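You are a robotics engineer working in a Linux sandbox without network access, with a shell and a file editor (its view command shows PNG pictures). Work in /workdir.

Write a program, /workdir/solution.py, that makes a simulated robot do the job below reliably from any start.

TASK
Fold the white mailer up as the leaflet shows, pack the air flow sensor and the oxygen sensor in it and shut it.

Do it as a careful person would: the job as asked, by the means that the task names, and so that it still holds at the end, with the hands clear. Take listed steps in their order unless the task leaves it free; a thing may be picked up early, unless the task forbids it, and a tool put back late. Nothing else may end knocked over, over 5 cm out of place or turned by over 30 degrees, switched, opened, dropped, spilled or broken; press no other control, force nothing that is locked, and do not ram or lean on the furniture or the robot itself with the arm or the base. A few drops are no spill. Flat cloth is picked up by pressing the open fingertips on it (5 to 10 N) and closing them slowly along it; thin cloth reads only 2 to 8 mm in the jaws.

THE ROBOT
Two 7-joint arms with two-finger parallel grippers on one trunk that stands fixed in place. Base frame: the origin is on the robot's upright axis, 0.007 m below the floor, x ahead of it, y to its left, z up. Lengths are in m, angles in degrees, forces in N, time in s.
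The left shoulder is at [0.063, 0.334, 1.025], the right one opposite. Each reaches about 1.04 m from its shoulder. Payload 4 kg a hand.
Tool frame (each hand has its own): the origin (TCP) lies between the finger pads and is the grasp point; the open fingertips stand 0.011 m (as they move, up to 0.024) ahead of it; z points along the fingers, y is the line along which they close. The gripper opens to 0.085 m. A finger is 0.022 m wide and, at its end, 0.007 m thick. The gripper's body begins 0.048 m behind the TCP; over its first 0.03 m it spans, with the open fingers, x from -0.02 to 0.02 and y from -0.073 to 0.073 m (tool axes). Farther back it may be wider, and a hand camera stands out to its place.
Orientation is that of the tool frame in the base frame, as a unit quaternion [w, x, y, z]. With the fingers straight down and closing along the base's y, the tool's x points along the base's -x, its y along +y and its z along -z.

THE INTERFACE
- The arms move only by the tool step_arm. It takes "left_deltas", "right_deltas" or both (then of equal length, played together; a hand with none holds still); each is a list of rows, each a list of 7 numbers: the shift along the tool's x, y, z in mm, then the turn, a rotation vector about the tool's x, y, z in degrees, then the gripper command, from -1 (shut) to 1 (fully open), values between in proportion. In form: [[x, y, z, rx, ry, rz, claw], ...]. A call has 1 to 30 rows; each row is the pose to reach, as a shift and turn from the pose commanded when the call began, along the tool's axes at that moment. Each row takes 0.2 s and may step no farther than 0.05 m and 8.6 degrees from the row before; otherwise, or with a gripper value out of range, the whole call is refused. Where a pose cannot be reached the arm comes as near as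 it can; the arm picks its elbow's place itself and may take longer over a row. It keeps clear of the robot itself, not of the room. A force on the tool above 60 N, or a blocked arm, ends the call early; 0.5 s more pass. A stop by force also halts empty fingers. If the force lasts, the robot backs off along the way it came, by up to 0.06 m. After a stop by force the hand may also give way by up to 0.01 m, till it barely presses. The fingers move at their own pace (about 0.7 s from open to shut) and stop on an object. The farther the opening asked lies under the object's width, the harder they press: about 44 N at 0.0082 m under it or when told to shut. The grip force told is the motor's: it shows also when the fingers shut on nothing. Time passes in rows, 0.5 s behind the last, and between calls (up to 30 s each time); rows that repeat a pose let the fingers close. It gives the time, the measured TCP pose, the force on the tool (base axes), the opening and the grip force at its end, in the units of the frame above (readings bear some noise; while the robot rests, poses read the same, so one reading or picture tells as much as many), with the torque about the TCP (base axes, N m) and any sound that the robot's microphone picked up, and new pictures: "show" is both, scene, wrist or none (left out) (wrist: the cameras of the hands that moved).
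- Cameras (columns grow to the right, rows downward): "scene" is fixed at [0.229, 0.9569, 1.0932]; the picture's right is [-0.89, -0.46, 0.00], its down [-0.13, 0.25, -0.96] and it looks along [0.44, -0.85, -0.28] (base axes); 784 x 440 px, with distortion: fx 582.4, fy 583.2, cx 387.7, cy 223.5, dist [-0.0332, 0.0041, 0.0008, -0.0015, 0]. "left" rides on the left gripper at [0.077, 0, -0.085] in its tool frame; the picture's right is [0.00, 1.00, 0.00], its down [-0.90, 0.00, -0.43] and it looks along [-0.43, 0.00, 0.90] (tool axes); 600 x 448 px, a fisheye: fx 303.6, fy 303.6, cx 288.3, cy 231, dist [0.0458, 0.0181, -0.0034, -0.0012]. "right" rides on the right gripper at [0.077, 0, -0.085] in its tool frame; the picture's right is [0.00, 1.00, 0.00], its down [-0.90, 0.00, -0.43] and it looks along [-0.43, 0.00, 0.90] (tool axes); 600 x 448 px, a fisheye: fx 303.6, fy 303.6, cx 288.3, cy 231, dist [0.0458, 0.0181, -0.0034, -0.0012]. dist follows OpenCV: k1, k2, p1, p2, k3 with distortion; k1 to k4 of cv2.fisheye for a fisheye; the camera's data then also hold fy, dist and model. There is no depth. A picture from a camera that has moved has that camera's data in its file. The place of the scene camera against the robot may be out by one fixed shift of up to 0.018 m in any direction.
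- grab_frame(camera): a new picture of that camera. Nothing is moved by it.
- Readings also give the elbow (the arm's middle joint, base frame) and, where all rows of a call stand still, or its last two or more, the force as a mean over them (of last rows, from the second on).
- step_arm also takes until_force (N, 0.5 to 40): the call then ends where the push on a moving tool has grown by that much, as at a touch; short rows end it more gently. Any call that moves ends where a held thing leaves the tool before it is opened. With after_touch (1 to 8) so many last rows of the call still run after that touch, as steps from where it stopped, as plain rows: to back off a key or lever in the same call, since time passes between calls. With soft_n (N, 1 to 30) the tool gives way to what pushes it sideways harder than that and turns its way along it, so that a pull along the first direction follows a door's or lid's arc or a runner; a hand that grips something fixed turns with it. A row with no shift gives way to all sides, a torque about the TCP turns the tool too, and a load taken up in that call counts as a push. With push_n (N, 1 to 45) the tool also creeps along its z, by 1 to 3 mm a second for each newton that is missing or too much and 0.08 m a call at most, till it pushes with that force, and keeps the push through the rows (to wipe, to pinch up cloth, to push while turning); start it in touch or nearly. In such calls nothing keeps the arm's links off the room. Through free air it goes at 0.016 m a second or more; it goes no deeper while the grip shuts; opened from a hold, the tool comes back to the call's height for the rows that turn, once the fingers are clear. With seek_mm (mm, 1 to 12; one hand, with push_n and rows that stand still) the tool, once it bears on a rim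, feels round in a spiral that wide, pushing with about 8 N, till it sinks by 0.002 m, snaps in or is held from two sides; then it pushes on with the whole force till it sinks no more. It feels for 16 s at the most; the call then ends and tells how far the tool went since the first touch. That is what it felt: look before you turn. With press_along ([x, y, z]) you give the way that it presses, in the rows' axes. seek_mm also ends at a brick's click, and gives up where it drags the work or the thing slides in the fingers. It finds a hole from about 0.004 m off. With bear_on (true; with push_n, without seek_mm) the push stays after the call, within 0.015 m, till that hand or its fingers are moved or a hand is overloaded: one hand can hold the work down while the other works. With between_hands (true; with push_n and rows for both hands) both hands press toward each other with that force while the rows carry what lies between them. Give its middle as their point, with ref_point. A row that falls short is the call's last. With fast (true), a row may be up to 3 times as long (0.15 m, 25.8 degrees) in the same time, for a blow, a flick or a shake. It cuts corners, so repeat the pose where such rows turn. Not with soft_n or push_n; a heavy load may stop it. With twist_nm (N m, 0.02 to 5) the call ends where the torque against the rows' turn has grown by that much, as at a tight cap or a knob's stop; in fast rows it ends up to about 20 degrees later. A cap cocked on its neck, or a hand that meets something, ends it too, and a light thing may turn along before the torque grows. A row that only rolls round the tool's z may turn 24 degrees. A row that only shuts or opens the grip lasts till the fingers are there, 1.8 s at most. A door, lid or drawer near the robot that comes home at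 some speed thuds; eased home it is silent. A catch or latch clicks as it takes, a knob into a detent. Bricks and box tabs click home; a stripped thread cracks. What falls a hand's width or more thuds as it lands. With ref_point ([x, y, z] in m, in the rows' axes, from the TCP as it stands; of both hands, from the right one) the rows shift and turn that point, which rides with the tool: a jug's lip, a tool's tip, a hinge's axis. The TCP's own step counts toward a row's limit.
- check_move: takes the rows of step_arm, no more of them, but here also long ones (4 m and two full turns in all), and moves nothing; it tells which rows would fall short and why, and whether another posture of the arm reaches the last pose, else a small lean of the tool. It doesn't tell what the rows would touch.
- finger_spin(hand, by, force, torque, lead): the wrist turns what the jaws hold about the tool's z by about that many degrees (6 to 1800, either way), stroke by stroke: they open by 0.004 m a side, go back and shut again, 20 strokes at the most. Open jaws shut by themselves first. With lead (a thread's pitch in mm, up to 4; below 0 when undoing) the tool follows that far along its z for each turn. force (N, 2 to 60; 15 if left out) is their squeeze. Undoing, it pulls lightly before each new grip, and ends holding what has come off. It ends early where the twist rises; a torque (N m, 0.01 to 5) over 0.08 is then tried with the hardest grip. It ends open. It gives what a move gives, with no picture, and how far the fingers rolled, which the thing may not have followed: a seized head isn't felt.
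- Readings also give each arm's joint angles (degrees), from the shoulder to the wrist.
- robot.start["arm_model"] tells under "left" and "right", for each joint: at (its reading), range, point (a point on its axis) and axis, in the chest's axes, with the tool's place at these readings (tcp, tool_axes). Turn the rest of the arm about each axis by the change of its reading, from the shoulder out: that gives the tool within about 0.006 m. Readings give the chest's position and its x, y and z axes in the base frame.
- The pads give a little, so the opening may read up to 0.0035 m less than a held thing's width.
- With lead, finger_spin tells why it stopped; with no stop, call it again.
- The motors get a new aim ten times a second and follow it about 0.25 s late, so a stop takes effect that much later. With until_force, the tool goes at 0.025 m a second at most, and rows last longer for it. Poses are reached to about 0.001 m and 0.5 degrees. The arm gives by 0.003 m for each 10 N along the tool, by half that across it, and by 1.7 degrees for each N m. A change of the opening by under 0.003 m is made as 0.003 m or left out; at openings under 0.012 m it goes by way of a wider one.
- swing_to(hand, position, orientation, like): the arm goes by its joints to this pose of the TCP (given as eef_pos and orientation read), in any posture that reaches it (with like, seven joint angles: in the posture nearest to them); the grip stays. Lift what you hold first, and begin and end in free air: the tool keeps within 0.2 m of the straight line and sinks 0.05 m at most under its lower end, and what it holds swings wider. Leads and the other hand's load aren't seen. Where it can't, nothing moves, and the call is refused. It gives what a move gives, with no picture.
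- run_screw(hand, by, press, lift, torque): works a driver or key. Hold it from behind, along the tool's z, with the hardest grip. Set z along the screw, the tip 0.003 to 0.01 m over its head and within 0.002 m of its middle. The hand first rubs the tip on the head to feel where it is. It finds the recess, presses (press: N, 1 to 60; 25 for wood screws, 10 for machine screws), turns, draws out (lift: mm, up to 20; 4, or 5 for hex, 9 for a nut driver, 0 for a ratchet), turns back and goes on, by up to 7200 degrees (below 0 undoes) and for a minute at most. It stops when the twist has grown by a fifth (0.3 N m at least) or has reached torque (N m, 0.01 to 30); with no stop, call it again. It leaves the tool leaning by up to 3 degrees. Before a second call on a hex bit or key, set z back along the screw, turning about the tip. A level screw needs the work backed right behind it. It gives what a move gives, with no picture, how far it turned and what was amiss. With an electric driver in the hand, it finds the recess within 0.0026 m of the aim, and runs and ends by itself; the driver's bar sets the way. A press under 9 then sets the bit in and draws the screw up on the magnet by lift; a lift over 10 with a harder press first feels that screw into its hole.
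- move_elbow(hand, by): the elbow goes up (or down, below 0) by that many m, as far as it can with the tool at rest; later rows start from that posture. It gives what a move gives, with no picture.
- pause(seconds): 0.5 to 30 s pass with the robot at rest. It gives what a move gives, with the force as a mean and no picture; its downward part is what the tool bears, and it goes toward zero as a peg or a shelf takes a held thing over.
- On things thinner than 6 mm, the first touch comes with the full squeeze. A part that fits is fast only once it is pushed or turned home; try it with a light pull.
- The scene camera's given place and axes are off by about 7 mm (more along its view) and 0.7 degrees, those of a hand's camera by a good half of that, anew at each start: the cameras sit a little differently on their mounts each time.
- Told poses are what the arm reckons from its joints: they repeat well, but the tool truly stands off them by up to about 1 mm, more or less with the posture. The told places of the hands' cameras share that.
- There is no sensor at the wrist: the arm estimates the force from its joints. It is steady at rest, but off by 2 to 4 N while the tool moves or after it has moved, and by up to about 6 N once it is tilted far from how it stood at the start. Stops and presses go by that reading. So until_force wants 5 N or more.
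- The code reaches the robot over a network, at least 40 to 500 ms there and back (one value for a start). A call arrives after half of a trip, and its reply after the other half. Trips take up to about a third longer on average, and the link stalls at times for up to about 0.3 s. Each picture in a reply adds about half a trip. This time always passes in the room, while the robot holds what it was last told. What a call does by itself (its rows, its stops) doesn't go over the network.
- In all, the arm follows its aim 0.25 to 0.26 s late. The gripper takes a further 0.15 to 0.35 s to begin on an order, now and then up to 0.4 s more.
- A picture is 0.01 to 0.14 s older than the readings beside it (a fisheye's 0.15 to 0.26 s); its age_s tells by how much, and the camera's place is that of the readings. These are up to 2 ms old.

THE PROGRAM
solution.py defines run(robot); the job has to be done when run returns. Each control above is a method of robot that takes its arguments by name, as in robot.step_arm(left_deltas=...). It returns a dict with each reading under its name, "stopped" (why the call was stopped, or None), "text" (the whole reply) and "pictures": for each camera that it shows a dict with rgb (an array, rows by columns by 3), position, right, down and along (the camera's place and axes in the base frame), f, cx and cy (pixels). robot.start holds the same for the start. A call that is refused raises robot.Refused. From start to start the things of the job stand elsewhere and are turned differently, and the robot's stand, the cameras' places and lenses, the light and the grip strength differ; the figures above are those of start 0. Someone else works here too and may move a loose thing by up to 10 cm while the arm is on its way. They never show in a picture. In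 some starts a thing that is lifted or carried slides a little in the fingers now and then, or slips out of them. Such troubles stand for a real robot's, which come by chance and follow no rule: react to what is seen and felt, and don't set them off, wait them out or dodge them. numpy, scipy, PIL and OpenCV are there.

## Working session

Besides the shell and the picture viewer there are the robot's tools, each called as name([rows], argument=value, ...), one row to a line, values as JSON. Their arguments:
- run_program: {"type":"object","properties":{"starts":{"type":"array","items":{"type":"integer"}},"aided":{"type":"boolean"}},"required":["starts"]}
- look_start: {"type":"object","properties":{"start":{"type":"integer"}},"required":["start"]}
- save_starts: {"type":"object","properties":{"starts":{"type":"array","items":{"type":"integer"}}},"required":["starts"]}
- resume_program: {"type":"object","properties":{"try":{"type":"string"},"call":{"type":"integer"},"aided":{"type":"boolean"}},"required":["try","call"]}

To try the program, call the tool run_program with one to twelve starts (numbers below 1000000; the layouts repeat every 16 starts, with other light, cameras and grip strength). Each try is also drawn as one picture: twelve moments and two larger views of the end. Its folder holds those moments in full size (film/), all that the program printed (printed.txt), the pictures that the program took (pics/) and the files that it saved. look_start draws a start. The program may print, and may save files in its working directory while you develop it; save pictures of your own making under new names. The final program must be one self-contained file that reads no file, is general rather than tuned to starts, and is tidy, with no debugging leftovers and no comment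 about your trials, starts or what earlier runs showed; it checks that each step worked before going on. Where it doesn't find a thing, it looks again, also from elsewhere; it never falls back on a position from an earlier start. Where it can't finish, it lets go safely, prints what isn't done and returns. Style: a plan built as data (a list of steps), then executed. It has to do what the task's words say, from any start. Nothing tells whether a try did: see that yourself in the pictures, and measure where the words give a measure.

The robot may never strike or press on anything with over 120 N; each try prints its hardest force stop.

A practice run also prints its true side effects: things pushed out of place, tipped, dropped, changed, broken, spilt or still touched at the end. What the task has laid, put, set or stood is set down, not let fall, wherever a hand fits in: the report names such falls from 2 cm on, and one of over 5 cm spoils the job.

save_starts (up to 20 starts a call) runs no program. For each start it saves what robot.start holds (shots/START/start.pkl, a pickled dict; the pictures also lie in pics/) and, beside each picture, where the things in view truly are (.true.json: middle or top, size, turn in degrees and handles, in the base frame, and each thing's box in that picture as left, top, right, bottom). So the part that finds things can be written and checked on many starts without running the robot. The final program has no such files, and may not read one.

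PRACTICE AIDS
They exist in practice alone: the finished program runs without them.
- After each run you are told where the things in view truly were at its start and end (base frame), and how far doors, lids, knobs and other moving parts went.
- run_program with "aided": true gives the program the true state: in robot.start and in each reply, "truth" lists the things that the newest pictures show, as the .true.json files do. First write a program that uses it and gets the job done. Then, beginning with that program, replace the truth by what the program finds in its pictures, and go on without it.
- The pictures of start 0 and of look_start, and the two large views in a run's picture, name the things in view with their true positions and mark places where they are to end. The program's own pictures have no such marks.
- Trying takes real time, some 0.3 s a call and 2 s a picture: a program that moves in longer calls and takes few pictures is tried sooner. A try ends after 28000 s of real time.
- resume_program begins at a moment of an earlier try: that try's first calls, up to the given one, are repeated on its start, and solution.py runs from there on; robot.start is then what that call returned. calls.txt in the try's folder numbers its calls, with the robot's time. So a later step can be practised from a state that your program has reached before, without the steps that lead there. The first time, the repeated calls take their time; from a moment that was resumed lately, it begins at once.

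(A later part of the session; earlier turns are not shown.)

```bash
cd /workdir; cat dev/p1_motion.py dev/p2_mailer.py
```

```text
import re
from functools import partial
from typing import NamedTuple

import cv2
import numpy as np
from scipy import ndimage, optimize
from scipy.spatial.transform import Rotation

HANDS = ("left", "right")
X, Y, Z = np.eye(3)


# ---------------------------------------------------------------- geometry (mm, degrees)

def sin(a):
    return np.sin(np.radians(a))


def cos(a):
    return np.cos(np.radians(a))


def wrap(a):
    return (a + 180.0) % 360.0 - 180.0


def heading(v):
    return float(np.degrees(np.arctan2(v[1], v[0])))


def unit(v):
    v = np.asarray(v, float)
    return v / np.linalg.norm(v, axis=-1, keepdims=True)


def frame(rot=None, at=(0, 0, 0)):
    pose = np.eye(4)
    if rot is not None:
        pose[:3, :3] = rot
    pose[:3, 3] = at
    return pose


def shift(x=0.0, y=0.0, z=0.0):
    return frame(at=(x, y, z))


def turn(axis, angle, through=(0, 0, 0)):
    rot = Rotation.from_rotvec(np.asarray(axis, float) * angle, degrees=True).as_matrix()
    return frame(rot, np.asarray(through, float) - rot @ through)


def apply(pose, points):
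    return np.asarray(points, float) @ pose[:3, :3].T + pose[:3, 3]


def inv(pose):
    return frame(pose[:3, :3].T, -pose[:3, :3].T @ pose[:3, 3])


def rotvec(pose):
    return Rotation.from_matrix(pose[:3, :3]).as_rotvec(degrees=True)


def apart(a, b):
    """The distance and the angle between two poses."""
    step = inv(a) @ b
    return float(np.linalg.norm(step[:3, 3])), float(np.linalg.norm(rotvec(step)))


def blend(a, b, share):
    step = inv(a) @ b
    return a @ shift(*step[:3, 3] * share) @ turn(rotvec(step), share)


def tip_reach(opening):
    """How far the fingertips stand ahead of the TCP."""
    return -32.4 + np.sqrt(57.5 ** 2 - (opening / 2 - 5.7) ** 2)


def upright(camera_side):
    """Fingers straight down, with the hand's camera toward that heading."""
    return turn(Z, camera_side) @ turn(X, 180)


def leaning(camera_side, *leans):
    """An upright hand whose wrist is then leant, for each (heading, angle), toward that heading."""
    pose = upright(camera_side)
    for toward, angle in leans:
        pose = turn((-sin(toward), cos(toward), 0), angle) @ pose
    return pose


def tips_at(point, attitude, opening=0.0, spot=(0, 0, 0)):
    """The TCP pose that brings a spot of the fingers (tool axes, from between the tips) to a point."""
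    return shift(*point) @ attitude @ shift(-spot[0], -spot[1], -spot[2] - tip_reach(opening))


def mirrored(pose):
    """The left hand's pose that matches a right hand's pose across the plane x = 0."""
    return np.diag([-1.0, 1, 1, 1]) @ pose @ np.diag([1.0, -1, 1, 1])


def sweep(a, b, extra_roll=0.0):
    """Poses on the straight line from a to b that tilt the shortest way and roll as they go."""
    step = inv(a) @ b
    axis = np.cross(Z, step[:3, 2])
    tilt = axis / max(np.linalg.norm(axis), 1e-9) * np.degrees(np.arccos(np.clip(step[2, 2], -1, 1)))
    roll = heading((turn(tilt, -1) @ step)[:, 0]) + extra_roll
    count = int(max(np.linalg.norm(step[:3, 3]) / 45, np.hypot(roll, np.linalg.norm(tilt)) / 8.2)) + 1
    return [a @ shift(*step[:3, 3] * s) @ turn(tilt, s) @ turn(Z, roll * s) for s in np.arange(1, count + 1) / count]


# ---------------------------------------------------------------- the arms

class Chain:
    """One arm's kinematics, to tell beforehand whether it can follow a path."""

    def __init__(self, model, chest):
        self.zero = np.array(model["at"], float)
        self.limits = np.array(model["range"], float)
        self.points = apply(chest, np.array(model["point"]) * 1000)
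        self.axes = unit(model["axis"]) @ chest[:3, :3].T
        self.tool = chest @ frame(Rotation.from_matrix(np.array(model["tool_axes"]).T).as_matrix(),
                                  np.array(model["tcp"]) * 1000)

    def forward(self, joints):
        pose, points, axes = np.eye(4), [], []
        turns = Rotation.from_rotvec(self.axes * (joints - self.zero)[:, None], degrees=True).as_matrix()
        for point, axis, rot in zip(self.points, self.axes, turns):
            points.append(apply(pose, point))
            axes.append(pose[:3, :3] @ axis)
            pose = pose @ frame(rot, point - rot @ point)
        return pose @ self.tool, np.array(points), np.array(axes)

    def solve(self, goal, joints):
        """Joint angles near the given ones that reach the goal, or None."""
        middle, half = self.limits.mean(1), np.ptp(self.limits, axis=1) / 2
        for _ in range(15):
            pose, points, axes = self.forward(joints)
            error = np.r_[(goal[:3, 3] - pose[:3, 3]) / 300, np.radians(pose[:3, :3] @ rotvec(inv(pose) @ goal))]
            if np.linalg.norm(error) < 3e-3:
                return joints
            jacobian = np.vstack([np.cross(axes, pose[:3, 3] - points).T / 300, axes.T])
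            eased = jacobian / (1 + 30 * ((joints - middle) / half) ** 40)
            step = eased.T @ np.linalg.solve(jacobian @ eased.T + 1e-4 * np.eye(6), error)
            joints = np.clip(joints + np.degrees(step) * min(1, 0.3 / np.abs(step).max()), *self.limits.T)
        return None

    def margin(self, path, joints):
        """The least room that any joint has left along the path; below 0 where it can't be followed."""
        least = np.inf
        for pose in path:
            joints = self.solve(pose, joints)
            if joints is None:
                return -1.0
            least = min(least, np.abs(joints[:, None] - self.limits).min())
        return least


class Trouble(Exception):
    """A step did not come out as it should."""


class Arms:
    """Moves the hands through absolute poses and keeps the newest readings."""

    def __init__(self, robot):
        self.robot = robot
        self.reading = robot.start
        self.aim = {hand: self.pose(hand) for hand in HANDS}
        self.jaws = {hand: min(self.opening(hand), 85.0) for hand in HANDS}
        self.bearing = set()
        self.clicks = 0
        chest = frame(Rotation.from_matrix(np.array(robot.start["chest axes"]).T).as_matrix(),
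                      np.array(robot.start["chest position"]) * 1000)
        self.chain = {hand: Chain(robot.start["arm_model"][hand], chest) for hand in HANDS}

    def call(self, control, **arguments):
        self.reading = getattr(self.robot, control)(**arguments)
        self.clicks += "click" in self.reading["text"]

    def pose(self, hand):
        w, x, y, z = self.reading[hand + "_orientation"]
        return frame(Rotation.from_quat([x, y, z, w]).as_matrix(),
                     np.array(self.reading[hand + "_eef_pos"]) * 1000)

    def opening(self, hand):
        return self.reading[hand + "_opening"] * 1000

    def force(self, hand):
        return np.array(self.reading[hand + "_contact_force"])

    def joints(self, hand):
        return np.array(self.reading[hand + "_joint angles"])

    def shoulder(self, hand):
        return self.chain[hand].points[1]

    def balls(self, hand):
        """Balls (x, y, z, radius) that cover a hand and its forearm."""
        half = self.opening(hand) / 2
        tip = tip_reach(2 * half)
        rods = [((0, 0, -100), (0, 0, -330), 46), ((84, 0, -100), (50, 0, -150), 26), ((20, -30, -76), (20, 30, -76), 17)]
        for s in (-1, 1):
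            rods += [((0, s * (half + 17), tip - 47), (0, s * 50, -80), 21), ((50, s * 25, -155), (50, 0, -155), 28)]
            for x in (-1, 1):
                rods += [((6 * x, s * (half + 4), tip - 4), (6 * x, s * (half + 6), tip - 36), 11),
                         ((12 * x, s * (half + 7), tip - 45), (12 * x, s * 13, -78), 15)]
        balls = np.vstack([np.linspace((*a, r), (*b, r), 7) for a, b, r in rods])
        balls[:, :3] = apply(self.pose(hand), balls[:, :3])
        return np.vstack([balls, np.linspace(balls[6], (*np.multiply(self.reading[hand + "_elbow"], 1000), 55), 8)])

    def rows(self, paths, speed, spin):
        """Cuts paths of equally many (pose, opening) stations into rows."""
        rows = {hand: [] for hand in paths}
        last = {hand: (self.aim[hand], self.jaws[hand]) for hand in paths}
        for stations in zip(*paths.values()):
            goal = {hand: s if isinstance(s, tuple) else (s, last[hand][1]) for hand, s in zip(paths, stations)}
            gaps = np.array([apart(last[hand][0], goal[hand][0]) for hand in paths])
            count = max(1, int(np.ceil((gaps / (speed * 0.2, spin * 0.2)).max() - 1e-6)))
            for hand in paths:
                (a, jaw_a), (b, jaw_b) = last[hand], goal[hand]
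                rows[hand] += [(blend(a, b, s), jaw_a + (jaw_b - jaw_a) * s) for s in np.arange(1, count + 1) / count]
            last = goal
        return rows

    def play(self, paths, speed=240.0, spin=42.0, escapes=3, **options):
        """Runs the hands along their paths together. Returns why it was stopped, or None.

        The robot stops whenever card slides out from between the fingers; so many such escapes are passed over.
        """
        rows = self.rows(paths, speed, spin)
        for first in range(0, len(next(iter(rows.values()))), 30):
            deltas = {}
            for hand in rows:
                steps = [(inv(self.aim[hand]) @ pose, jaw) for pose, jaw in rows[hand][first:first + 30]]
                deltas[hand + "_deltas"] = [[*map(float, step[:3, 3]), *map(float, rotvec(step)),
                                             float(np.clip(jaw / 42.5 - 1, -1, 1))] for step, jaw in steps]
            self.call("step_arm", **deltas, **options)
            stopped = self.reading["stopped"]
            for hand in rows:
                self.aim[hand], self.jaws[hand] = rows[hand][first:first + 30][-1]
                distance, angle = apart(self.aim[hand], self.pose(hand))
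                load = np.linalg.norm(self.force(hand))
                if not stopped and (distance > 10 + 0.8 * load or angle > 4 + 0.1 * load):
                    stopped = f"the {hand} hand fell short"
            if stopped:
                self.aim |= {hand: self.pose(hand) for hand in rows}
                escape = re.search(r"row (\d+).*left the tool", stopped)
                if escape and escapes:
                    rest = {hand: rows[hand][first + int(escape[1]) - 1:] for hand in rows}
                    return self.play(rest, speed, spin, escapes - 1, **options)
                return stopped
        return None

    def move(self, hand, *path, **options):
        return self.play({hand: path}, **options)

    def rest(self, seconds):
        self.call("pause", seconds=seconds)

    def route(self, hand, stations, then=()):
        """Rows through free air that roll the way round that suits the wrist, also for the poses that follow."""
        rows = [(self.aim[hand], self.jaws[hand])]
        poses = [s[0] if isinstance(s, tuple) else s for s in (*stations, *then)]
        for k, station in enumerate(stations):
            start, jaw = rows[-1]
            ways = [sweep(start, poses[k], extra) for extra in (0, 360, -360)]
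            way = ways[0]
            if apart(start, poses[k])[1] > 20:
                before = [pose for pose, _ in rows]
                after = [pose for a, b in zip(poses[k:], poses[k + 1:]) for pose in sweep(a, b)]
                way = max(ways, key=lambda w: min(self.chain[hand].margin(before + w[::2] + after, self.joints(hand)), 12)
                          - len(w) / 20)
            rows += zip(way, np.linspace(jaw, station[1] if isinstance(station, tuple) else jaw, len(way) + 1)[1:])
        return rows[1:]

    def travel(self, paths, then=(), **options):
        """Takes one hand or both through free air."""
        routes = {hand: self.route(hand, stations, then) for hand, stations in paths.items()}
        count = max(map(len, routes.values()))
        stopped = self.play({hand: rows + rows[-1:] * (count - len(rows)) for hand, rows in routes.items()}, **options)
        if stopped:
            raise Trouble(f"a hand was held up on its way ({stopped})")

    def swing(self, hand, pose, like=None):
        x, y, z, w = Rotation.from_matrix(pose[:3, :3]).as_quat()
        options = {} if like is None else {"like": [float(a) for a in like]}
        self.call("swing_to", hand=hand, position=[float(v) / 1000 for v in pose[:3, 3]],
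                  orientation=[float(v) for v in (w, x, y, z)], **options)
        self.aim[hand] = self.pose(hand)

    def set_elbow(self, hand, height):
        """Brings the elbow to about this height over the shoulder."""
        by = self.shoulder(hand)[2] + height - self.reading[hand + "_elbow"][2] * 1000
        if abs(by) > 30:
            self.call("move_elbow", hand=hand, by=float(by) / 1000)

    def give(self, hand, force):
        """How far the hand yields to a force on it."""
        pose, points, axes = self.chain[hand].forward(self.joints(hand))
        levers = np.cross(axes[:4], pose[:3, 3] - points[:4])
        return levers.T @ levers @ force / 1.23e6 + 0.33 * np.asarray(force)

    def bear(self, hand, force):
        """Presses straight down and keeps pressing while the other hand works."""
        way = -unit(self.give(hand, Z))
        self.move(hand, self.aim[hand], self.aim[hand], push_n=float(-force * way[2]), bear_on=True,
                  press_along=[float(v) for v in way @ self.aim[hand][:3, :3]])
        self.aim[hand] = shift(*-self.give(hand, force * Z)) @ self.pose(hand)
        self.bearing.add(hand)

    def ease(self, hand):
        """Takes the press off a hand, without dragging what it bears on."""
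        if hand in self.bearing:
            self.bearing.remove(hand)
            self.move(hand, self.pose(hand), shift(z=10) @ self.pose(hand), shift(z=10) @ self.pose(hand), speed=60)
            self.aim[hand] = self.pose(hand)


# ---------------------------------------------------------------- the mailer
# Its frame: origin in the middle of the floor panel, x to the right, y toward the lid, z up.

CARD = 1.5            # half the card's thickness
HALF_DEPTH = 51.5     # from the middle to the creases of the front and back wall
HALF_WIDTH = 83.3     # from the middle to the creases of the side walls
HEIGHT = 58.2
RIM = 6.6             # the strip between a side's outer and inner wall
EAR_CREASE = 80.0
WING_CREASE = 72.3
LID_LENGTH = 99.6
SIDE = {"left": -1, "right": 1}


def cut_pattern():
    """Each panel's parent, a point on its crease, the crease's axis and the panel's flat outline."""
    def both(half):
        return half + [(-x, y) for x, y in reversed(half)]

    lid = HALF_DEPTH + HEIGHT
    flap = lid + LID_LENGTH
    rim = HALF_WIDTH + HEIGHT
    inner = rim + RIM
    ear = [(80, 55), (124, 55), (127.4, 58.4), (127.4, 91.6), (102.5, 106), (80, 108.2)]
    panels = {
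        "floor": (None, None, None, both([(HALF_WIDTH, -HALF_DEPTH), (HALF_WIDTH, HALF_DEPTH)])),
        "front": ("floor", (0, -HALF_DEPTH, 0), -X,
                  both([(80, -HALF_DEPTH), (80, -lid), (10.5, -lid), (8.5, -103.5), (3.5, -99.5)])),
        "back": ("floor", (0, HALF_DEPTH, 0), X, both([(80, HALF_DEPTH), (80, lid)])),
        "lid": ("back", (0, lid, 0), X, both([(WING_CREASE, lid), (WING_CREASE, flap)])),
        "flap": ("lid", (0, flap, 0), X, both([(67.5, flap), (67.5, 239), (64.8, 249), (58, 257), (47, 260.7)])),
    }
    for side, s in SIDE.items():
        for name, parent, crease, outline in (
                ("front ear", "front", EAR_CREASE, [(x, -y) for x, y in ear]),
                ("back ear", "back", EAR_CREASE, ear),
                ("outer", "floor", HALF_WIDTH, [(HALF_WIDTH, -53), (rim, -53), (rim, 53), (HALF_WIDTH, 53)]),
                ("rim", side + " outer", rim, [(rim, -49), (inner, -49), (inner, 49), (rim, 49)]),
                ("inner", side + " rim", inner, [(inner, -49), (204.2, -46), (204.2, -9.5), (206.6, -9), (206.6, 9),
                                                 (204.2, 9.5), (204.2, 46), (inner, 49)]),
                ("wing", "lid", WING_CREASE, [(WING_CREASE, 112), (83, 114.5), (94, 120.5), (108, 134.6),
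                                              (121, 154.2), (121, 185.2), (WING_CREASE, 202.7)])):
            panels[f"{side} {name}"] = (parent, (s * crease, 0, 0), -s * Y, [(s * x, y) for x, y in outline])
    return panels


PANELS = cut_pattern()


def panel_pose(name, angles):
    """What carries a panel's flat outline to its place, with the creases folded by these angles."""
    parent, through, axis, _ = PANELS[name]
    if parent is None:
        return np.eye(4)
    return panel_pose(parent, angles) @ turn(axis, angles.get(name, 0.0), through)


def chart_pattern():
    chart = np.full((800, 880), 255, np.uint8)
    for k, (*_, outline) in enumerate(PANELS.values()):
        cv2.fillPoly(chart, [np.int32(np.round(np.add(outline, (220, 125)) * 2))], k)
    return chart


CHART = chart_pattern()


def panel_at(points):
    """The number of the panel at these points of the flat blank; 255 beside it."""
    cells = np.clip((points[..., :2] + (220, 125)) * 2 + 0.5, 0, (879, 799)).astype(int)
    return CHART[cells[..., 1], cells[..., 0]]


def trace_edges(spacing=5.0):
    """Points along the panels' outlines, on both faces: panel, place, outward normal, and whether it is a cut."""
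    found = []
    for k, (*_, outline) in enumerate(PANELS.values()):
        corners = np.c_[outline, np.zeros(len(outline))]
        for a, b in zip(corners, np.roll(corners, -1, 0)):
            normal = np.cross(unit(b - a), Z)
            normal *= -1 if panel_at((a + b) / 2 + 1.5 * normal) == k else 1
            count = int(np.linalg.norm(b - a) / spacing)
            found += [(k, a + (b - a) * (i + 0.5) / count + face * Z, normal)
                      for i in range(count) for face in (CARD, -CARD)]
    panel, place, normal = map(np.array, zip(*found))
    return panel, place, normal, panel_at(place + normal) == 255


EDGE_PANEL, EDGE_PLACE, EDGE_NORMAL, EDGE_IS_CUT = trace_edges()


class Mailer:
    """The mailer's pose in the room and the angles of its creases."""

    def __init__(self, pose, angles=None):
        self.pose = pose
        self.angles = {name: 0.0 for name in PANELS} | (angles or {})
        poses = {}
        for name, (parent, through, axis, _) in PANELS.items():
            poses[name] = poses[parent] @ turn(axis, self.angles[name], through) if parent else pose
        self.panels = np.array(list(poses.values()))

    @property
    def is_flat(self):
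        return not any(self.angles.values())

    def bent(self, angles):
        return Mailer(self.pose, self.angles | angles)

    def edges(self, which=slice(None)):
        """Places, outward normals and face normals of edge points."""
        poses = self.panels[EDGE_PANEL[which]]
        turned = poses[:, :3, :3] @ np.stack([EDGE_PLACE[which], EDGE_NORMAL[which]], -1)
        return turned[..., 0] + poses[:, :3, 3], turned[..., 1], poses[:, :3, 2] * np.sign(EDGE_PLACE[which, 2:])

    def first_hit(self, eye, points):
        """The share of the way from the eye to each point at which that ray first meets card."""
        nearest = np.full(len(points), np.inf)
        for k, pose in enumerate(self.panels):
            start, rays = apply(inv(pose), eye), (points - eye) @ pose[:3, :3]
            share = (np.sign(start[2]) * CARD - start[2]) / (rays[:, 2] + 1e-9)
            hit = (share > 0) & (panel_at(start + rays * share[:, None]) == k)
            nearest[hit] = np.minimum(nearest, share)[hit]
        return nearest
```

```bash
cd /workdir; cat dev/p3_sight.py dev/p4_bench.py
```

```text
# ---------------------------------------------------------------- seeing the mailer

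class View:
    """A picture from a hand's camera. The mount corrects the place that is told for that camera."""

    def __init__(self, hand, picture, mount, balls):
        self.hand = hand
        self.lens = picture
        axes = np.c_[picture["right"], picture["down"], picture["along"]]
        self.pose = frame(Rotation.from_matrix(axes).as_matrix(), np.multiply(picture["position"], 1000)) @ mount
        self.colour = cv2.GaussianBlur(np.float32(picture["rgb"]), (0, 0), 0.7)
        red, _, blue = cv2.split(self.colour + 6)
        self.white = blue ** 2 / red    # even in shade, card is far bluer than wood and than its own cut edges
        self.balls = balls[np.linalg.norm(balls[:, :3] - self.eye, axis=1) > balls[:, 3] + 15]

    @property
    def eye(self):
        return self.pose[:3, 3]

    def pixels(self, points):
        local = apply(inv(self.pose), points)
        aside = np.hypot(local[..., 0], local[..., 1]) + 1e-9
        angle = np.minimum(np.arctan2(aside, local[..., 2]), 1.6)
        scale = angle * np.polyval([*self.lens["dist"][::-1], 1], angle ** 2) / aside
        return local[..., :2] * scale[..., None] * (self.lens["f"], self.lens["fy"]) + (self.lens["cx"], self.lens["cy"])

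    def read(self, image, points):
        pixels = self.pixels(points)
        return ndimage.map_coordinates(image, [pixels[..., 1], pixels[..., 0]], order=1, mode="nearest")

    def shows(self, points):
        """Whether these points lie in the picture and clear of the robot."""
        pixels, size = self.pixels(points), np.array(self.white.shape[::-1])
        rays, centres = unit(points - self.eye), self.balls[:, :3] - self.eye
        grazing = np.sqrt((centres ** 2).sum(1) - self.balls[:, 3] ** 2)
        return (((pixels > 4) & (pixels < size - 5)).all(-1) & (rays @ self.pose[:3, 2] > cos(56))
                & (rays @ centres.T < grazing).all(-1))

    def marks(self, mailer, bench, panels=range(len(PANELS))):
        """The edge points that should show as steps from light to dark: numbers, places, and a pixel along and across."""
        place, normal, face = mailer.edges()
        ray = place - self.eye
        distance = np.linalg.norm(ray, axis=1)
        pixel = distance[:, None] / self.lens["f"]
        cut_shows = EDGE_IS_CUT & ((ray * normal).sum(1) < 0)
        along = np.cross(normal, face)
        across = unit(np.cross(along, ray))
        slant = (across * np.where(cut_shows[:, None], -face, normal)).sum(1)
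        across *= np.sign(slant)[:, None] * pixel
        which = np.flatnonzero((cut_shows | ((ray * face).sum(1) < 0)) & np.isin(EDGE_PANEL, panels))
        which = which[self.shows(place[which])]
        light, here, dark = mailer.first_hit(self.eye, np.vstack([(place + k * across)[which] for k in (-2.5, 0, 3)])
                                             ).reshape(3, -1)
        wood, floor = bench.backdrop(self.eye, place[which])
        wide_cut = (cut_shows & (np.abs(slant) * 2 * CARD > 1.3 * pixel[:, 0]))[which]
        which = which[(here > 1 - 2 / distance[which]) & (np.isfinite(light) | floor) & (wide_cut | np.isinf(dark) & wood)]
        return which, place[which], (along * pixel)[which], across[which]

    def steps(self, place, across):
        """How clearly, from 0 to 1, the picture turns from light to dark across these places."""
        light, dark = self.read(self.white, place - across), self.read(self.white, place + across)
        return np.clip((light - dark) / (light + dark + 10) * 5 - 0.3, 0, 1)

    def offsets(self, place, along, across, span):
        """How many pixels from each mark its edge is found, looking so many to each side; NaN where there is none."""
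        ks = np.arange(-span - 2, span + 3.0)
        line = place[:, None] + across[:, None] * ks[:, None]
        profile = sum(self.read(self.white, line + k * along[:, None]) for k in (-1.5, 0, 1.5)) / 3
        fall = (profile[:, :-2] - profile[:, 2:]) / (profile.max(1, keepdims=True) + 5)
        before, peak, after = fall[:, :-2], fall[:, 1:-1], fall[:, 2:]
        merit = peak * ((peak >= before) & (peak > after) & (peak > 0.09)) * np.exp(-0.5 * (ks[2:-2] / span) ** 2)
        exact = ks[2:-2] + 0.5 * (after - before) / np.maximum(2 * peak - before - after, 1e-6)
        return np.where(merit.max(1) > 0, exact[np.arange(len(place)), merit.argmax(1)], np.nan)


def search_pose(views, mailer, bench, span, turns):
    """The likeliest poses of the mailer within so many mm (x and y of the room) and degrees."""
    middle = apply(mailer.pose, (0, 50, 0))
    marks = [view.marks(mailer, bench) for view in views]
    if mailer.is_flat:
        outline = np.flatnonzero((panel_at(EDGE_PLACE + 6 * EDGE_NORMAL) == 255) & (EDGE_PLACE[:, 2] > 0))
        place, normal, _ = mailer.edges(outline)
        marks = [(outline, place, None, normal)] * len(views)

    def ranked(centre, reach, step):
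        xs, ys, yaws = (c + np.arange(-(r // s), r // s + 1) * s for c, r, s in zip(centre, reach, (step, step, step / 3)))
        shifts = np.array([(x, y, 0) for x in xs for y in ys])[:, None]
        score = np.zeros((len(yaws), len(shifts)))
        for view, (_, place, _, across) in zip(views, marks):
            some = slice(None, None, len(place) // 70 + 1)
            for k, yaw in enumerate(yaws):
                spin = turn(Z, yaw, middle)
                score[k] += view.steps(apply(spin, place[some]) + shifts, 0.8 * step * unit(across[some]) @ spin[:3, :3].T).sum(1)
        score = score.reshape(len(yaws), len(xs), len(ys))
        peaks = np.argwhere(score == ndimage.maximum_filter(score, 3))
        return sorted(((score[k, i, j], (xs[i], ys[j], yaws[k])) for k, i, j in peaks), reverse=True)

    found = [ranked(guess, (18, 18, 6), 6)[0] for _, guess in ranked((0, 0, 0), (*span, turns), 18)[:8]]
    found = [ranked(guess, (6, 6, 2), 3)[0] for _, guess in found]
    x, y, yaw = max(found)[1]
    return Mailer(shift(x, y) @ turn(Z, yaw, middle) @ mailer.pose, mailer.angles)


def carried_by(name):
    """The numbers of a panel and of all that hang on it."""
    return [list(PANELS).index(name)] + [k for child in PANELS if PANELS[child][0] == name for k in carried_by(child)]


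def search_angle(views, mailer, bench, name):
    """The mailer with one crease at the angle that the pictures bear out best."""
    def score(trial):
        total = -abs(trial.angles[name] - mailer.angles[name]) / 30
        for view in views:
            _, place, _, across = view.marks(trial, bench, carried_by(name))
            total += (view.steps(place, 1.8 * across) - 0.35).sum()
        return total

    return max((mailer.bent({name: angle}) for angle in np.arange(-10, 125, 1.5)), key=score)


def fit_mailer(views, mailer, bench, slack, spans=(7, 4, 2, 2)):
    """Lays the mailer's edges onto those in the pictures.

    slack names what may change, and by about how much: x, y, z, yaw, creases, and the hands' camera mounts.
    Returns the mailer, and for each panel how many of its marks were looked for and how many were found.
    """
    names = [name for name in slack if name not in HANDS]
    cameras = [name for name in slack if name in HANDS]
    scale = np.r_[[slack[name] for name in names], [slack[hand] * s for hand in cameras for s in (1, 1, 1, .1, .1, .1)]]
    told = [view.pose for view in views]

    def state(values):
        change = dict(zip(names, values))
        pose = shift(*(change.get(k, 0) for k in "xyz")) @ mailer.pose @ turn(Z, change.get("yaw", 0))
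        for hand, error in zip(cameras, values[len(names):].reshape(-1, 6)):
            for view, place in zip(views, told):
                if view.hand == hand:
                    view.pose = place @ shift(*error[:3]) @ turn(error[3:], 1)
        return Mailer(pose, {name: angle + change.get(name, 0) for name, angle in mailer.angles.items()})

    def match(trial, span):
        """For each edge that is found, the plane through it and the eye, in the camera's axes."""
        matches, tally = [], np.zeros((2, len(PANELS)))
        for view in views:
            which, place, along, across = view.marks(trial, bench)
            offset = view.offsets(place, along, across, span)
            ok = np.isfinite(offset)
            plane = np.cross(along, place + across * offset[:, None] - view.eye)[ok]
            matches.append((which[ok], unit(plane) @ view.pose[:3, :3]))
            tally += [np.bincount(EDGE_PANEL[w], minlength=len(PANELS)) for w in (which, which[np.abs(offset) < 1.6])]
        return matches, tally

    def misfit(values):
        trial = state(values)
        return np.concatenate([(unit(apply(inv(view.pose), trial.edges(which)[0])) * plane).sum(1) * view.lens["f"]
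                               for view, (which, plane) in zip(views, matches)])

    values = np.zeros(len(scale))
    for span in spans:
        matches, _ = match(state(values), span)
        error = misfit(values)
        slope = np.array([(misfit(values + nudge) - error) / 0.01 for nudge in np.eye(len(scale)) * 0.01]).T
        step = np.zeros(len(scale))
        for width in np.geomspace(span, span / 4, 6):
            weighted = slope.T / (1 + ((error + slope @ step) / width) ** 2)
            step = -np.linalg.solve(weighted @ slope + np.diag(scale ** -2.0), weighted @ error + values / scale ** 2)
        values = values + step
    fitted = state(values)
    return fitted, match(fitted, 2)[1]


# ---------------------------------------------------------------- seeing the bench and the sensors

SENSOR_LOOKS = {    # stretches along a sensor: from, to, width, and how much lighter and bluer than wood
    "oxygen sensor": [(-48, -30, 12, -0.9, 0.5), (-30, -21, 18, -0.7, 0.3), (-21, -10, 25, -0.1, 0.6),
                      (-10, 24, 19, -0.2, 0.7), (-10, 24, 10, 0.3, 1), (24, 48, 21, -0.1, 1)],
    "air flow sensor": [(-46, 6, 24, -0.9, 1), (6, 14, 46, -0.9, 1), (14, 46, 32, -0.9, 1), (15, 43, 20, 0.5, 0.8)],
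}
SENSOR_MIDDLE = 11.0    # above what it lies on
WOOD_RANGE = (0.6, 0.17)


def lattice(xs, ys, z):
    return np.stack([*np.meshgrid(xs, ys, indexing="ij"), np.full((len(xs), len(ys)), z)], -1)


def tones(view, points):
    """How light and how blue these points look, both as logarithms."""
    red, blue = (np.log(view.read(view.colour[..., c], points) + 6) for c in (0, 2))
    return np.stack([red, blue - red], -1)


def in_sight(view, points, mailer):
    """Where on a lattice neither the robot nor the mailer is in the way."""
    shown, covered = view.shows(points), np.zeros(points.shape[:2], bool)
    covered[shown] = np.isfinite(mailer.first_hit(view.eye, points[shown]))
    return shown & ~ndimage.binary_dilation(covered)


class Bench:
    """The bench top: its front edge, and how much room there is round each point of it."""

    CELL = 4.0

    def __init__(self, edge):
        self.edge = edge    # a frame on the front edge, with x pointing onto the bench
        self.xs, self.ys = np.arange(150, 1100, self.CELL), np.arange(-800, 800, self.CELL)
        self.clearance = None

    @property
    def height(self):
        return self.edge[2, 3]

    def depth(self, points):
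        return (np.asarray(points)[..., :2] - self.edge[:2, 3]) @ self.edge[:2, 0]

    def backdrop(self, eye, points):
        """Whether these points are seen against bare wood, and whether against the light floor of the room."""
        ground = eye + (points - eye) * ((self.height - eye[2]) / np.minimum(points[:, 2] - eye[2], -1e-6))[:, None]
        return (self.depth(ground) > 3) & (self.room(ground) > 0), self.depth(ground) < -3

    def room(self, points):
        """The distance from the nearest thing that is not part of the job, or from the bench's far ends."""
        points = np.asarray(points)
        if self.clearance is None:
            return np.full(points.shape[:-1], np.inf)
        cells = np.clip((points[..., :2] - (self.xs[0], self.ys[0])) / self.CELL + 0.5, 0, np.subtract(self.clearance.shape, 1))
        return self.clearance[cells[..., 0].astype(int), cells[..., 1].astype(int)]

    def find_edge(self, views, mailer):
        """Takes the line with the clearest step from the light floor of the room to the wood."""
        height = mailer.pose[2, 3] - CARD
        xs, ys = np.arange(330, 620, 1.0), np.arange(-400, 401, 8.0)
        points = lattice(xs, ys, height)
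        steps = 0
        for view in views:
            light, dark = (view.read(view.white, points + d * X) for d in (-3, 3))
            bare = np.isinf(mailer.first_hit(view.eye, (points - 6 * X).reshape(-1, 3))).reshape(light.shape)
            steps = steps + np.tanh(3 * (light - dark) / (light + dark + 10)) * bare * view.shows(points)
        slants = np.arange(-20, 20.1, 0.2)
        rows = np.arange(len(xs))[:, None] - np.tan(np.radians(slants))[:, None, None] * ys
        score = ndimage.map_coordinates(steps, [rows, rows * 0 + np.arange(len(ys))], order=1).mean(2)
        k, i = np.unravel_index(score.argmax(), score.shape)
        self.edge = shift(xs[i], 0, height) @ turn(Z, slants[k])
        return score.max() > 0.25

    def tone(self, view, mailer):
        """The tones of the wood in this view."""
        points = apply(self.edge, lattice(np.arange(10, 420, 8), np.arange(-600, 600, 8), 0))
        shown = in_sight(view, points, mailer)
        return np.median(tones(view, points[shown]), axis=0) if shown.any() else np.zeros(2)

    def chart(self, views, mailer, sensors):
        """Marks as free what looks like wood from anywhere, with what the mailer and the sensors cover."""
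        points = lattice(self.xs, self.ys, self.height)
        free = ndimage.binary_dilation(panel_at(apply(inv(mailer.pose), points)) < 255, iterations=4)
        for view in views:
            wooden = np.abs(cv2.blur(tones(view, points), (3, 3)) - self.tone(view, mailer)) < WOOD_RANGE
            free |= ndimage.binary_opening(wooden.all(-1) & in_sight(view, points, mailer))
        for pose in sensors:
            free |= np.linalg.norm(points - pose[:3, 3], axis=-1) < 70
        taken = ndimage.binary_opening(~free & (self.depth(points) > 15), iterations=3)
        self.clearance = ndimage.distance_transform_edt(~taken) * self.CELL


def sensor_stencil(name, yaw, cell):
    """The tones of a sensor that lies at this yaw, the window in which they count, and a ring round that."""
    span = np.arange(-(72 // cell), 72 // cell + 1) * cell
    x, y, _ = np.moveaxis(apply(turn(Z, -yaw), lattice(span, span, 0)), -1, 0)
    stencil, outset = np.zeros((*x.shape, 2)), np.inf
    for start, end, width, *tone in SENSOR_LOOKS[name]:
        inset = np.minimum(np.minimum(x - start, end - x), width / 2 - np.abs(y))
        stencil += (tone - stencil) * np.clip(inset / (cell + 2) + 0.5, 0, 1)[..., None]
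        outset = np.minimum(outset, -inset)
    return np.float32(stencil), *(np.float32(part / part.sum()) for part in (outset < 16, np.abs(outset - 18) < 6))


def match_sensor(name, view, points, mailer, wood, yaws):
    """The best matches of a sensor on a lattice, as (score, pose): tones that correlate with it, amid plain wood."""
    def total(image, weights):
        return cv2.filter2D(np.float32(image), -1, weights, borderType=cv2.BORDER_CONSTANT)

    cell = np.linalg.norm(points[1, 0] - points[0, 0])
    shown = in_sight(view, points, mailer)
    tone = (tones(view, points) - wood) * shown[..., None]
    scores = []
    for yaw in yaws:
        stencil, window, ring = sensor_stencil(name, yaw, cell)
        score = total(shown, window) - 1 - total((np.abs(tone) > WOOD_RANGE).any(-1), ring)
        for image, model, grain in zip(np.moveaxis(tone, -1, 0), np.moveaxis(stencil, -1, 0), (0.12, 0.05)):
            model = model - (window * model).sum()
            spread = total(image ** 2, window) - total(image, window) ** 2 + grain ** 2
            score += total(image, window * model) / np.sqrt(spread * (window * model ** 2).sum()) / 2
        scores.append(score)
    best, turned = np.max(scores, axis=0), np.argmax(scores, axis=0)
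    peaks = np.argwhere((best == ndimage.maximum_filter(best, int(120 / cell))) & (best > 0.42))
    return [(best[i, j], shift(*points[i, j]) @ turn(Z, yaws[turned[i, j]])) for i, j in peaks]


def find_sensors(names, views, mailer, bench):
    """The poses of those of these sensors that are seen on the bench."""
    points = lattice(np.arange(380, 1000, 5), np.arange(-750, 750, 5), bench.height + SENSOR_MIDDLE)
    offers = []
    for view in views:
        match = partial(match_sensor, view=view, mailer=mailer, wood=bench.tone(view, mailer))
        offers += [(score * unit(view.eye - pose[:3, 3])[2] ** 0.3 - 0.3, name, pose, match)
                   for name in names for score, pose in match(name, points=points, yaws=np.arange(0, 360, 15))]
    find_sensors.offers = offers
    offers = [a for a in offers if not any(b[0] > a[0] + 0.12 and apart(a[2], b[2])[0] < 50 for b in offers)]
    choices = [[a] for a in offers] + [[a, b] for a in offers for b in offers if a[1] != b[1] and apart(a[2], b[2])[0] > 50]
    found = {}
    for _, name, pose, match in max([[]] + choices, key=lambda choice: sum(score for score, *_ in choice)):
        patch = lattice(*pose[:2, 3:] + np.arange(-84, 85, 1.5), pose[2, 3])
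        closer = match(name, points=patch, yaws=heading(pose[:, 0]) + np.arange(-12, 13, 1.5))
        found[name] = max(closer + [(0, pose)], key=lambda pair: pair[0])[1]
    return found


def clutter(views, mailer):
    """The area inside the box that shows sharp contrasts, as bare card does not."""
    points = apply(mailer.pose, lattice(np.arange(-66, 67, 2), np.arange(-42, 43, 2), SENSOR_MIDDLE))
    busy = False
    for view in views:
        shown = mailer.first_hit(view.eye, points.reshape(-1, 3)).reshape(points.shape[:2]) > 1
        contrast = ndimage.morphological_gradient(tones(view, points)[..., 0], 3)
        busy |= ndimage.binary_erosion(shown, iterations=4, border_value=1) & (contrast > 0.35)
    return 4 * busy.sum()
```

```bash
cd /workdir; cat dev/p5_paths.py dev/p6_push.py
```

```text
# ---------------------------------------------------------------- hand paths
# All in the mailer's frame and for the right hand; the left hand runs their mirror images.

TIP = 5.7    # half the thickness of the shut fingers
PAD = 11.0   # half a finger's width


class Station(NamedTuple):
    """A hand's pose and opening, and the force that the card will put on it there."""

    pose: np.ndarray
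    opening: float
    load: np.ndarray = np.zeros(3)

    def moved(self, x=0.0, y=0.0, z=0.0):
        return Station(shift(x, y, z) @ self.pose, self.opening)

    def carried(self, motion):
        return Station(motion @ self.pose, self.opening)

    def opened(self, opening):
        return Station(self.pose, opening)

    def loaded(self, load):
        return Station(self.pose, self.opening, np.asarray(load, float))


def spaced(start, end, step):
    return np.linspace(start, end, int(np.ceil(abs(end - start) / step)) + 1)


def finger(point, lean, spot, camera_side, opening=0.0):
    """A hand that is turned from upright by lean, with a spot of its fingers at a point.

    The spot is given from between the tips, as it lies while the hand is upright.
    """
    return Station(shift(*point) @ lean @ tips_at(-np.asarray(spot, float), upright(camera_side), opening), opening)


def outside(name, angles, x, y):
    """A point on a panel's outer face, and that face's normal."""
    pose = panel_pose(name, angles)
    return apply(pose, (x, y, -CARD)), -pose[:3, 2]


LOOKOUT = finger((215, 0, 175), turn(Y, 55), (0, 0, 0), 180, 85)
LOW_LOOKOUT = finger((170, 0, 45), turn(Y, 76), (0, 0, 0), 180, 85)


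def on_floor(x, y, lean=0.0):
    return finger((x, y, CARD), turn(X, -lean), (0, PAD * np.sign(lean), 0), 90 if lean > 0 else -90, 85)


def on_side():
    return finger((190, 0, CARD), turn(Y, 25), (PAD, 0, 0), 180, 60)


def behind_front(angle):
    """The shut fingers lie against the front wall from outside."""
    depth = np.interp(angle, (0, 50), (20, 12)) if angle < 62 else 0.0
    point, normal = outside("front", {"front": angle}, 50, -(HALF_DEPTH + HEIGHT - (0 if depth else 12)))
    wedging = np.interp(angle, (0, 50), (3, 0))
    return finger(point, turn(X, 28), (0, PAD, depth), 90).loaded(4.5 * normal - wedging * Y)


def front_pinch(angle):
    """The fingers stand astride the front wall."""
    point = apply(panel_pose("front", {"front": angle}), (35, -(HALF_DEPTH + HEIGHT - 27), 0))
    return finger(point, turn(X, 90 - angle), (0, 0, 0), 180)


def behind_lid(angle):
    """The shut fingers reach behind the tuck flap from the side; the angle is that of the back wall."""
    lean = np.interp(angle, (12, 50), (54, 82))
    point, _ = outside("flap", {"back": angle}, 68, 232)
    return finger(point, turn(Z, np.interp(angle, (12, 70), (-12, 0))) @ turn(Y, lean),
                  (-PAD * np.clip((90 - angle) / 10, -1, 1), -TIP, 24), 180)


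def behind_ear(wall, wall_angle, angle):
    """The shut fingers lie against an ear from outside, with the hand leaning out to the side."""
    way = 1 if wall == "back" else -1
    name = f"right {wall} ear"
    point, normal = outside(name, {wall: wall_angle, name: angle}, EAR_CREASE + 35, way * 86)
    swing = way * np.interp(angle, (0, 140), (8, -15))
    edge = -way * TIP * np.clip((90 - angle + way * -swing) / 10, -1, 1)
    return finger(point, turn(Z, swing) @ turn(Y, 55), (-PAD, edge, 0), 180).loaded(2 * normal)


def side_angles(total):
    """How a side's three creases share a bend."""
    over = max(total - 90, min(total * 0.45, 15))
    rim = np.interp(over, (0, 20, 108, 160, 180), (0, 10, 96, 96, 70))
    return {"right outer": total - over, "right rim": rim, "right inner": over - rim}


def behind_side(total):
    """One finger carries a side up and over; the other comes to back the outer wall."""
    lean = np.interp(total, (90, 150, 180, 230, 250, 265, 270), (50, 35, 20, 14, -1, 6, 3))
    reach = np.interp(total, (110, 200, 230, 255), (188, 196, 197, 202))
    point, _ = outside("right inner", side_angles(total), reach, -10)
    gap = np.interp(total, (100, 150, 195), (80, 16, 1))
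    opening = min(np.interp(total, (50, 110), (0, 72)), abs(HALF_WIDTH + CARD + gap - point[0]) / cos(lean))
    face = np.interp(total + lean, (170, 190), (TIP + 1, 0))
    return finger(point, turn(Y, lean), (-opening / 2 - face, 0, 0), -90, opening)


def beside_tab(height, opening):
    return finger((EAR_CREASE, -10, height), np.eye(4), (0, 0, 0), -90, opening)


def on_rim(height):
    return finger((EAR_CREASE - 1, -10, height), turn(X, 8), (0, -PAD, 0), -90)


def on_ears(opening, height, y=0.0):
    """The fingers lie across the top edges of a side's two ears, one on each."""
    return finger((83, y, height), turn(Y, 80) @ turn(X, 6), (PAD, 0, 13), 180, opening)


def side_pinch():
    """The fingers stand astride the middle of a side."""
    return finger((EAR_CREASE, 0, 27), turn(X, 8), (0, 0, 15), -90)


def flap_pinch(angles):
    """The fingers reach in from the side, astride the tuck flap."""
    astride = finger((42, HALF_DEPTH + HEIGHT + LID_LENGTH + 25, 0), turn(Z, 12) @ turn(Y, 90), (0, 0, 0), -90)
    return astride.carried(panel_pose("flap", angles))


def behind_wing(angles, angle):
    """One finger carries a wing round to the front; the other comes to back the lid."""
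    point, _ = outside("right wing", angles | {"right wing": angle}, WING_CREASE + 38, 166)
    face = np.interp(angle, (80, 100), (TIP + 1, 0))
    back, _ = outside("lid", angles, 0, 166)
    opening = max(back[1] + np.interp(angle, (110, 150), (5, 0)) - point[1] - face, 0)
    edge = np.interp(angle, (90, 180), (0, 2))
    return finger(point, turn(Y, 82), (0, -opening / 2 - face, edge), 180, opening)


def over_lid(lid, flap):
    """One finger lies on the lid and one on the tuck flap, with the crease between them."""
    angles = {"back": 90, "lid": lid, "flap": flap}
    crease = HALF_DEPTH + HEIGHT + LID_LENGTH
    on_top, _ = outside("lid", angles, 20, crease - 27)
    on_flap, _ = outside("flap", angles, 20, crease + 27)
    span = on_top - on_flap
    lean = turn(X, heading(span[1:])) @ turn(Y, np.interp(lid, (0, 50), (76, 60)))
    return finger((on_top + on_flap) / 2, lean, (PAD, 0, 0), 180, float(np.linalg.norm(span)))


def on_lid(lid):
    """One finger presses the lid down; the other stands clear of the front wall."""
    point, _ = outside("lid", {"back": 90, "lid": lid}, 20, HALF_DEPTH + HEIGHT + LID_LENGTH - 27)
    opening = np.interp(lid, (67, 76), (40, 62))
    return finger(point, turn(X, np.interp(lid, (67, 84), (28, 0))) @ turn(Y, 60), (PAD, opening / 2, 0), 180, opening)


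def on_corner():
    """The fingers press on the outer edge of a rim, clear of the lid."""
    return finger((HALF_WIDTH, 0, HEIGHT + CARD), turn(Y, 20), (4.5 - PAD, 0, 0), 0, 40)


class Grip(NamedTuple):
    """How a sensor is taken, in its own frame, and where it is laid in the mailer."""

    spot: float
    width: float
    camera_side: float
    pitch: float
    berth: np.ndarray
    roll: float = 0.0

    def around(self, sensor):
        """The hand's pose in the room for a sensor at this pose."""
        attitude = leaning(self.camera_side, (0, self.pitch), (90, self.roll))
        height = 3 + PAD * abs(sin(self.pitch)) + (self.width / 2 + 4) * abs(sin(self.roll))
        return sensor @ tips_at((self.spot, 0, height - SENSOR_MIDDLE), attitude, self.width)


def view_over(pose):
    """Where a hand stands to look at what it is about to grip."""
    return shift(z=30) @ pose @ shift(-35, 0, -70)


# The sensors lie slantwise, since the hand has no room between the front wall and the lid to grip across the box.
GRIPS = {
    "oxygen sensor": Grip(6, 18, 180, -9, shift(-24, 2, CARD + SENSOR_MIDDLE) @ turn(Z, 51)),
    "air flow sensor": Grip(-16, 24, 0, 19, shift(28, 3, CARD + SENSOR_MIDDLE) @ turn(Z, 229)),
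}


# ---------------------------------------------------------------- sliding the flat blank
# A fingertip on the bench pushes in a notch of the outline. Points of the plane are complex numbers here.

BALANCE = 50j        # the blank's centre of gravity
GYRATION = 125.0     # how far from it the friction acts
NOTCHES = [(137.4 - 63j, 135, 45), (137.4 + 63j, 225, 45), (104 + 116.5j, 187, 50), (82 + 210j, 215, 35)]
NOTCHES += [(-place.conjugate(), 180 - way, spread) for place, way, spread in NOTCHES]
CORNERS = np.array([s * x + 1j * y for s in (-1, 1) for x, y in (
    (35, -110), (115, -102), (204, -46), (204, 46), (127, 92), (121, 185), (60, 257))]) - BALANCE


def flat(points):
    return np.asarray(points)[..., :2] @ (1, 1j)


def raised(places, z=0.0):
    return np.stack([np.real(places), np.imag(places), np.full(np.shape(places), z)], -1)


def list_strokes():
    """For each stroke: its notch, the way into that, and the blank's shift and turn at five moments."""
    strokes = []
    for place, way, spread in NOTCHES:
        arm = place - BALANCE
        for push in np.exp(1j * np.radians(way + spread * np.linspace(-1.1, 1.1, 7))):
            spin = (arm.conjugate() * push).imag / GYRATION ** 2 + 1e-9
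            for length in (15, 35, 70, 120, 180):
                turned = np.exp(1j * spin * np.linspace(0, length, 5) / abs(push + 1j * spin * arm))
                strokes.append((arm, np.exp(1j * np.radians(way)), push * (turned - 1) / (1j * spin), turned))
    return map(np.array, zip(*strokes))


STROKE_ARM, STROKE_ENTRY, STROKE_SHIFT, STROKE_TURN = list_strokes()


def strokes_left(place, facing, goal, leeway=1.0):
    """About how many strokes part a blank from the goal; 0 once it is near enough."""
    front = (place + facing * (50 - 110j - BALANCE) - flat(apply(goal, (50, -110, 0)))) / flat(goal[:, 0])
    errors = np.abs([front.real, front.imag, np.angle(facing / flat(goal[:, 0]), deg=True)])
    over = [np.maximum(e - leeway * allowed, 0) / stride for e, allowed, stride in zip(errors, (40, 13, 8), (70, 70, 25))]
    return np.linalg.norm(over, axis=0) + np.any(over, axis=0)


def plan_stroke(pose, goal, bench, sensors, shoulders):
    """The first stroke of the best series, as the fingertip's track and the blank's new pose; None if it is there."""
    place, facing = np.array([flat(apply(pose, raised(BALANCE)))]), np.array([flat(pose[:, 0])])
    if not strokes_left(place, facing, goal).any():
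        return None
    spent, first, best = np.zeros(1), None, (np.inf, None)
    for _ in range(9):
        places = place[:, None, None] + facing[:, None, None] * STROKE_SHIFT
        facings = facing[:, None, None] * STROKE_TURN
        tips = places + facings * STROKE_ARM[:, None]
        corners = places[..., 1:, None] + facings[..., 1:, None] * CORNERS
        shoulder = np.where(tips.imag.mean(-1, keepdims=True) > 0, *shoulders)
        faults = [90 - bench.depth(raised(places[..., 1:])), 22 - bench.room(raised(corners)).min(-1),
                  60 - bench.room(raised(tips)), 25 - bench.depth(raised(tips)), np.abs(tips - shoulder) - 735]
        for sensor in map(flat, sensors):
            faults += [85 - np.abs(corners - sensor).min(-1), 90 - np.abs(tips - sensor)]
        cost = (spent[:, None] + 1 + sum(np.maximum(fault, 0).max(-1) for fault in faults) / 8).ravel()
        if first is None:
            tracks = np.c_[tips[0, :, 0] - 13 * facing * STROKE_ENTRY, tips[0]]
            ends = np.c_[places[0, :, -1] - facings[0, :, -1] * BALANCE, facings[0, :, -1]]
        first = np.arange(len(cost)) if first is None else np.repeat(first, len(STROKE_ARM))
        place, facing = places[..., -1].ravel(), facings[..., -1].ravel()
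        left = strokes_left(place, facing, goal, 0.5)
        best = min(best, ((cost + 2 * left).min(), first[(cost + 2 * left).argmin()]))
        order = np.argsort(cost + left)[:1500]
        cells = np.round(np.c_[place.real, place.imag, np.angle(facing) * 150][order] / 15)
        keep = order[np.sort(np.unique(cells, axis=0, return_index=True)[1])[:60]]
        place, facing, spent, first = place[keep], facing[keep], cost[keep], first[keep]
        if best[0] <= spent.min() + 1:
            break
    origin, facing = ends[best[1]]
    return tracks[best[1]], shift(*raised(origin, pose[2, 3])) @ turn(Z, np.angle(facing, deg=True))


def parking_place(sensor, pose, goal, bench, others, shoulder):
    """The nearest place where a sensor is in easy reach and clear of the blank's way and of the hands at work."""
    points = np.vstack([sensor, lattice(bench.xs[::3], bench.ys[::3], sensor[2]).reshape(-1, 3)])
    places = flat(points)
    x, y, _ = apply(inv(goal), points).T
    way = np.linspace(*(flat(apply(p, raised(BALANCE))) for p in (pose, goal)), 8)
    blank = flat(apply(pose, raised(np.r_[CORNERS, CORNERS / 2] + BALANCE)))
    faults = [75 - bench.depth(points), 70 - bench.room(points), np.abs(places - shoulder) - 640,
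              np.interp(y, (130, 230), (385, 300)) - np.abs(x), 105 - np.abs(places[:, None] - blank).min(1),
              (300 - np.abs(places[:, None] - way).min(1)) / 4]
    faults += [150 - np.abs(places - flat(other)) for other in others]
    moved = np.abs(places - places[0])
    return points[np.argmin(10 * sum(np.maximum(fault, 0) for fault in faults) + moved + 100 * (moved > 0))]
```

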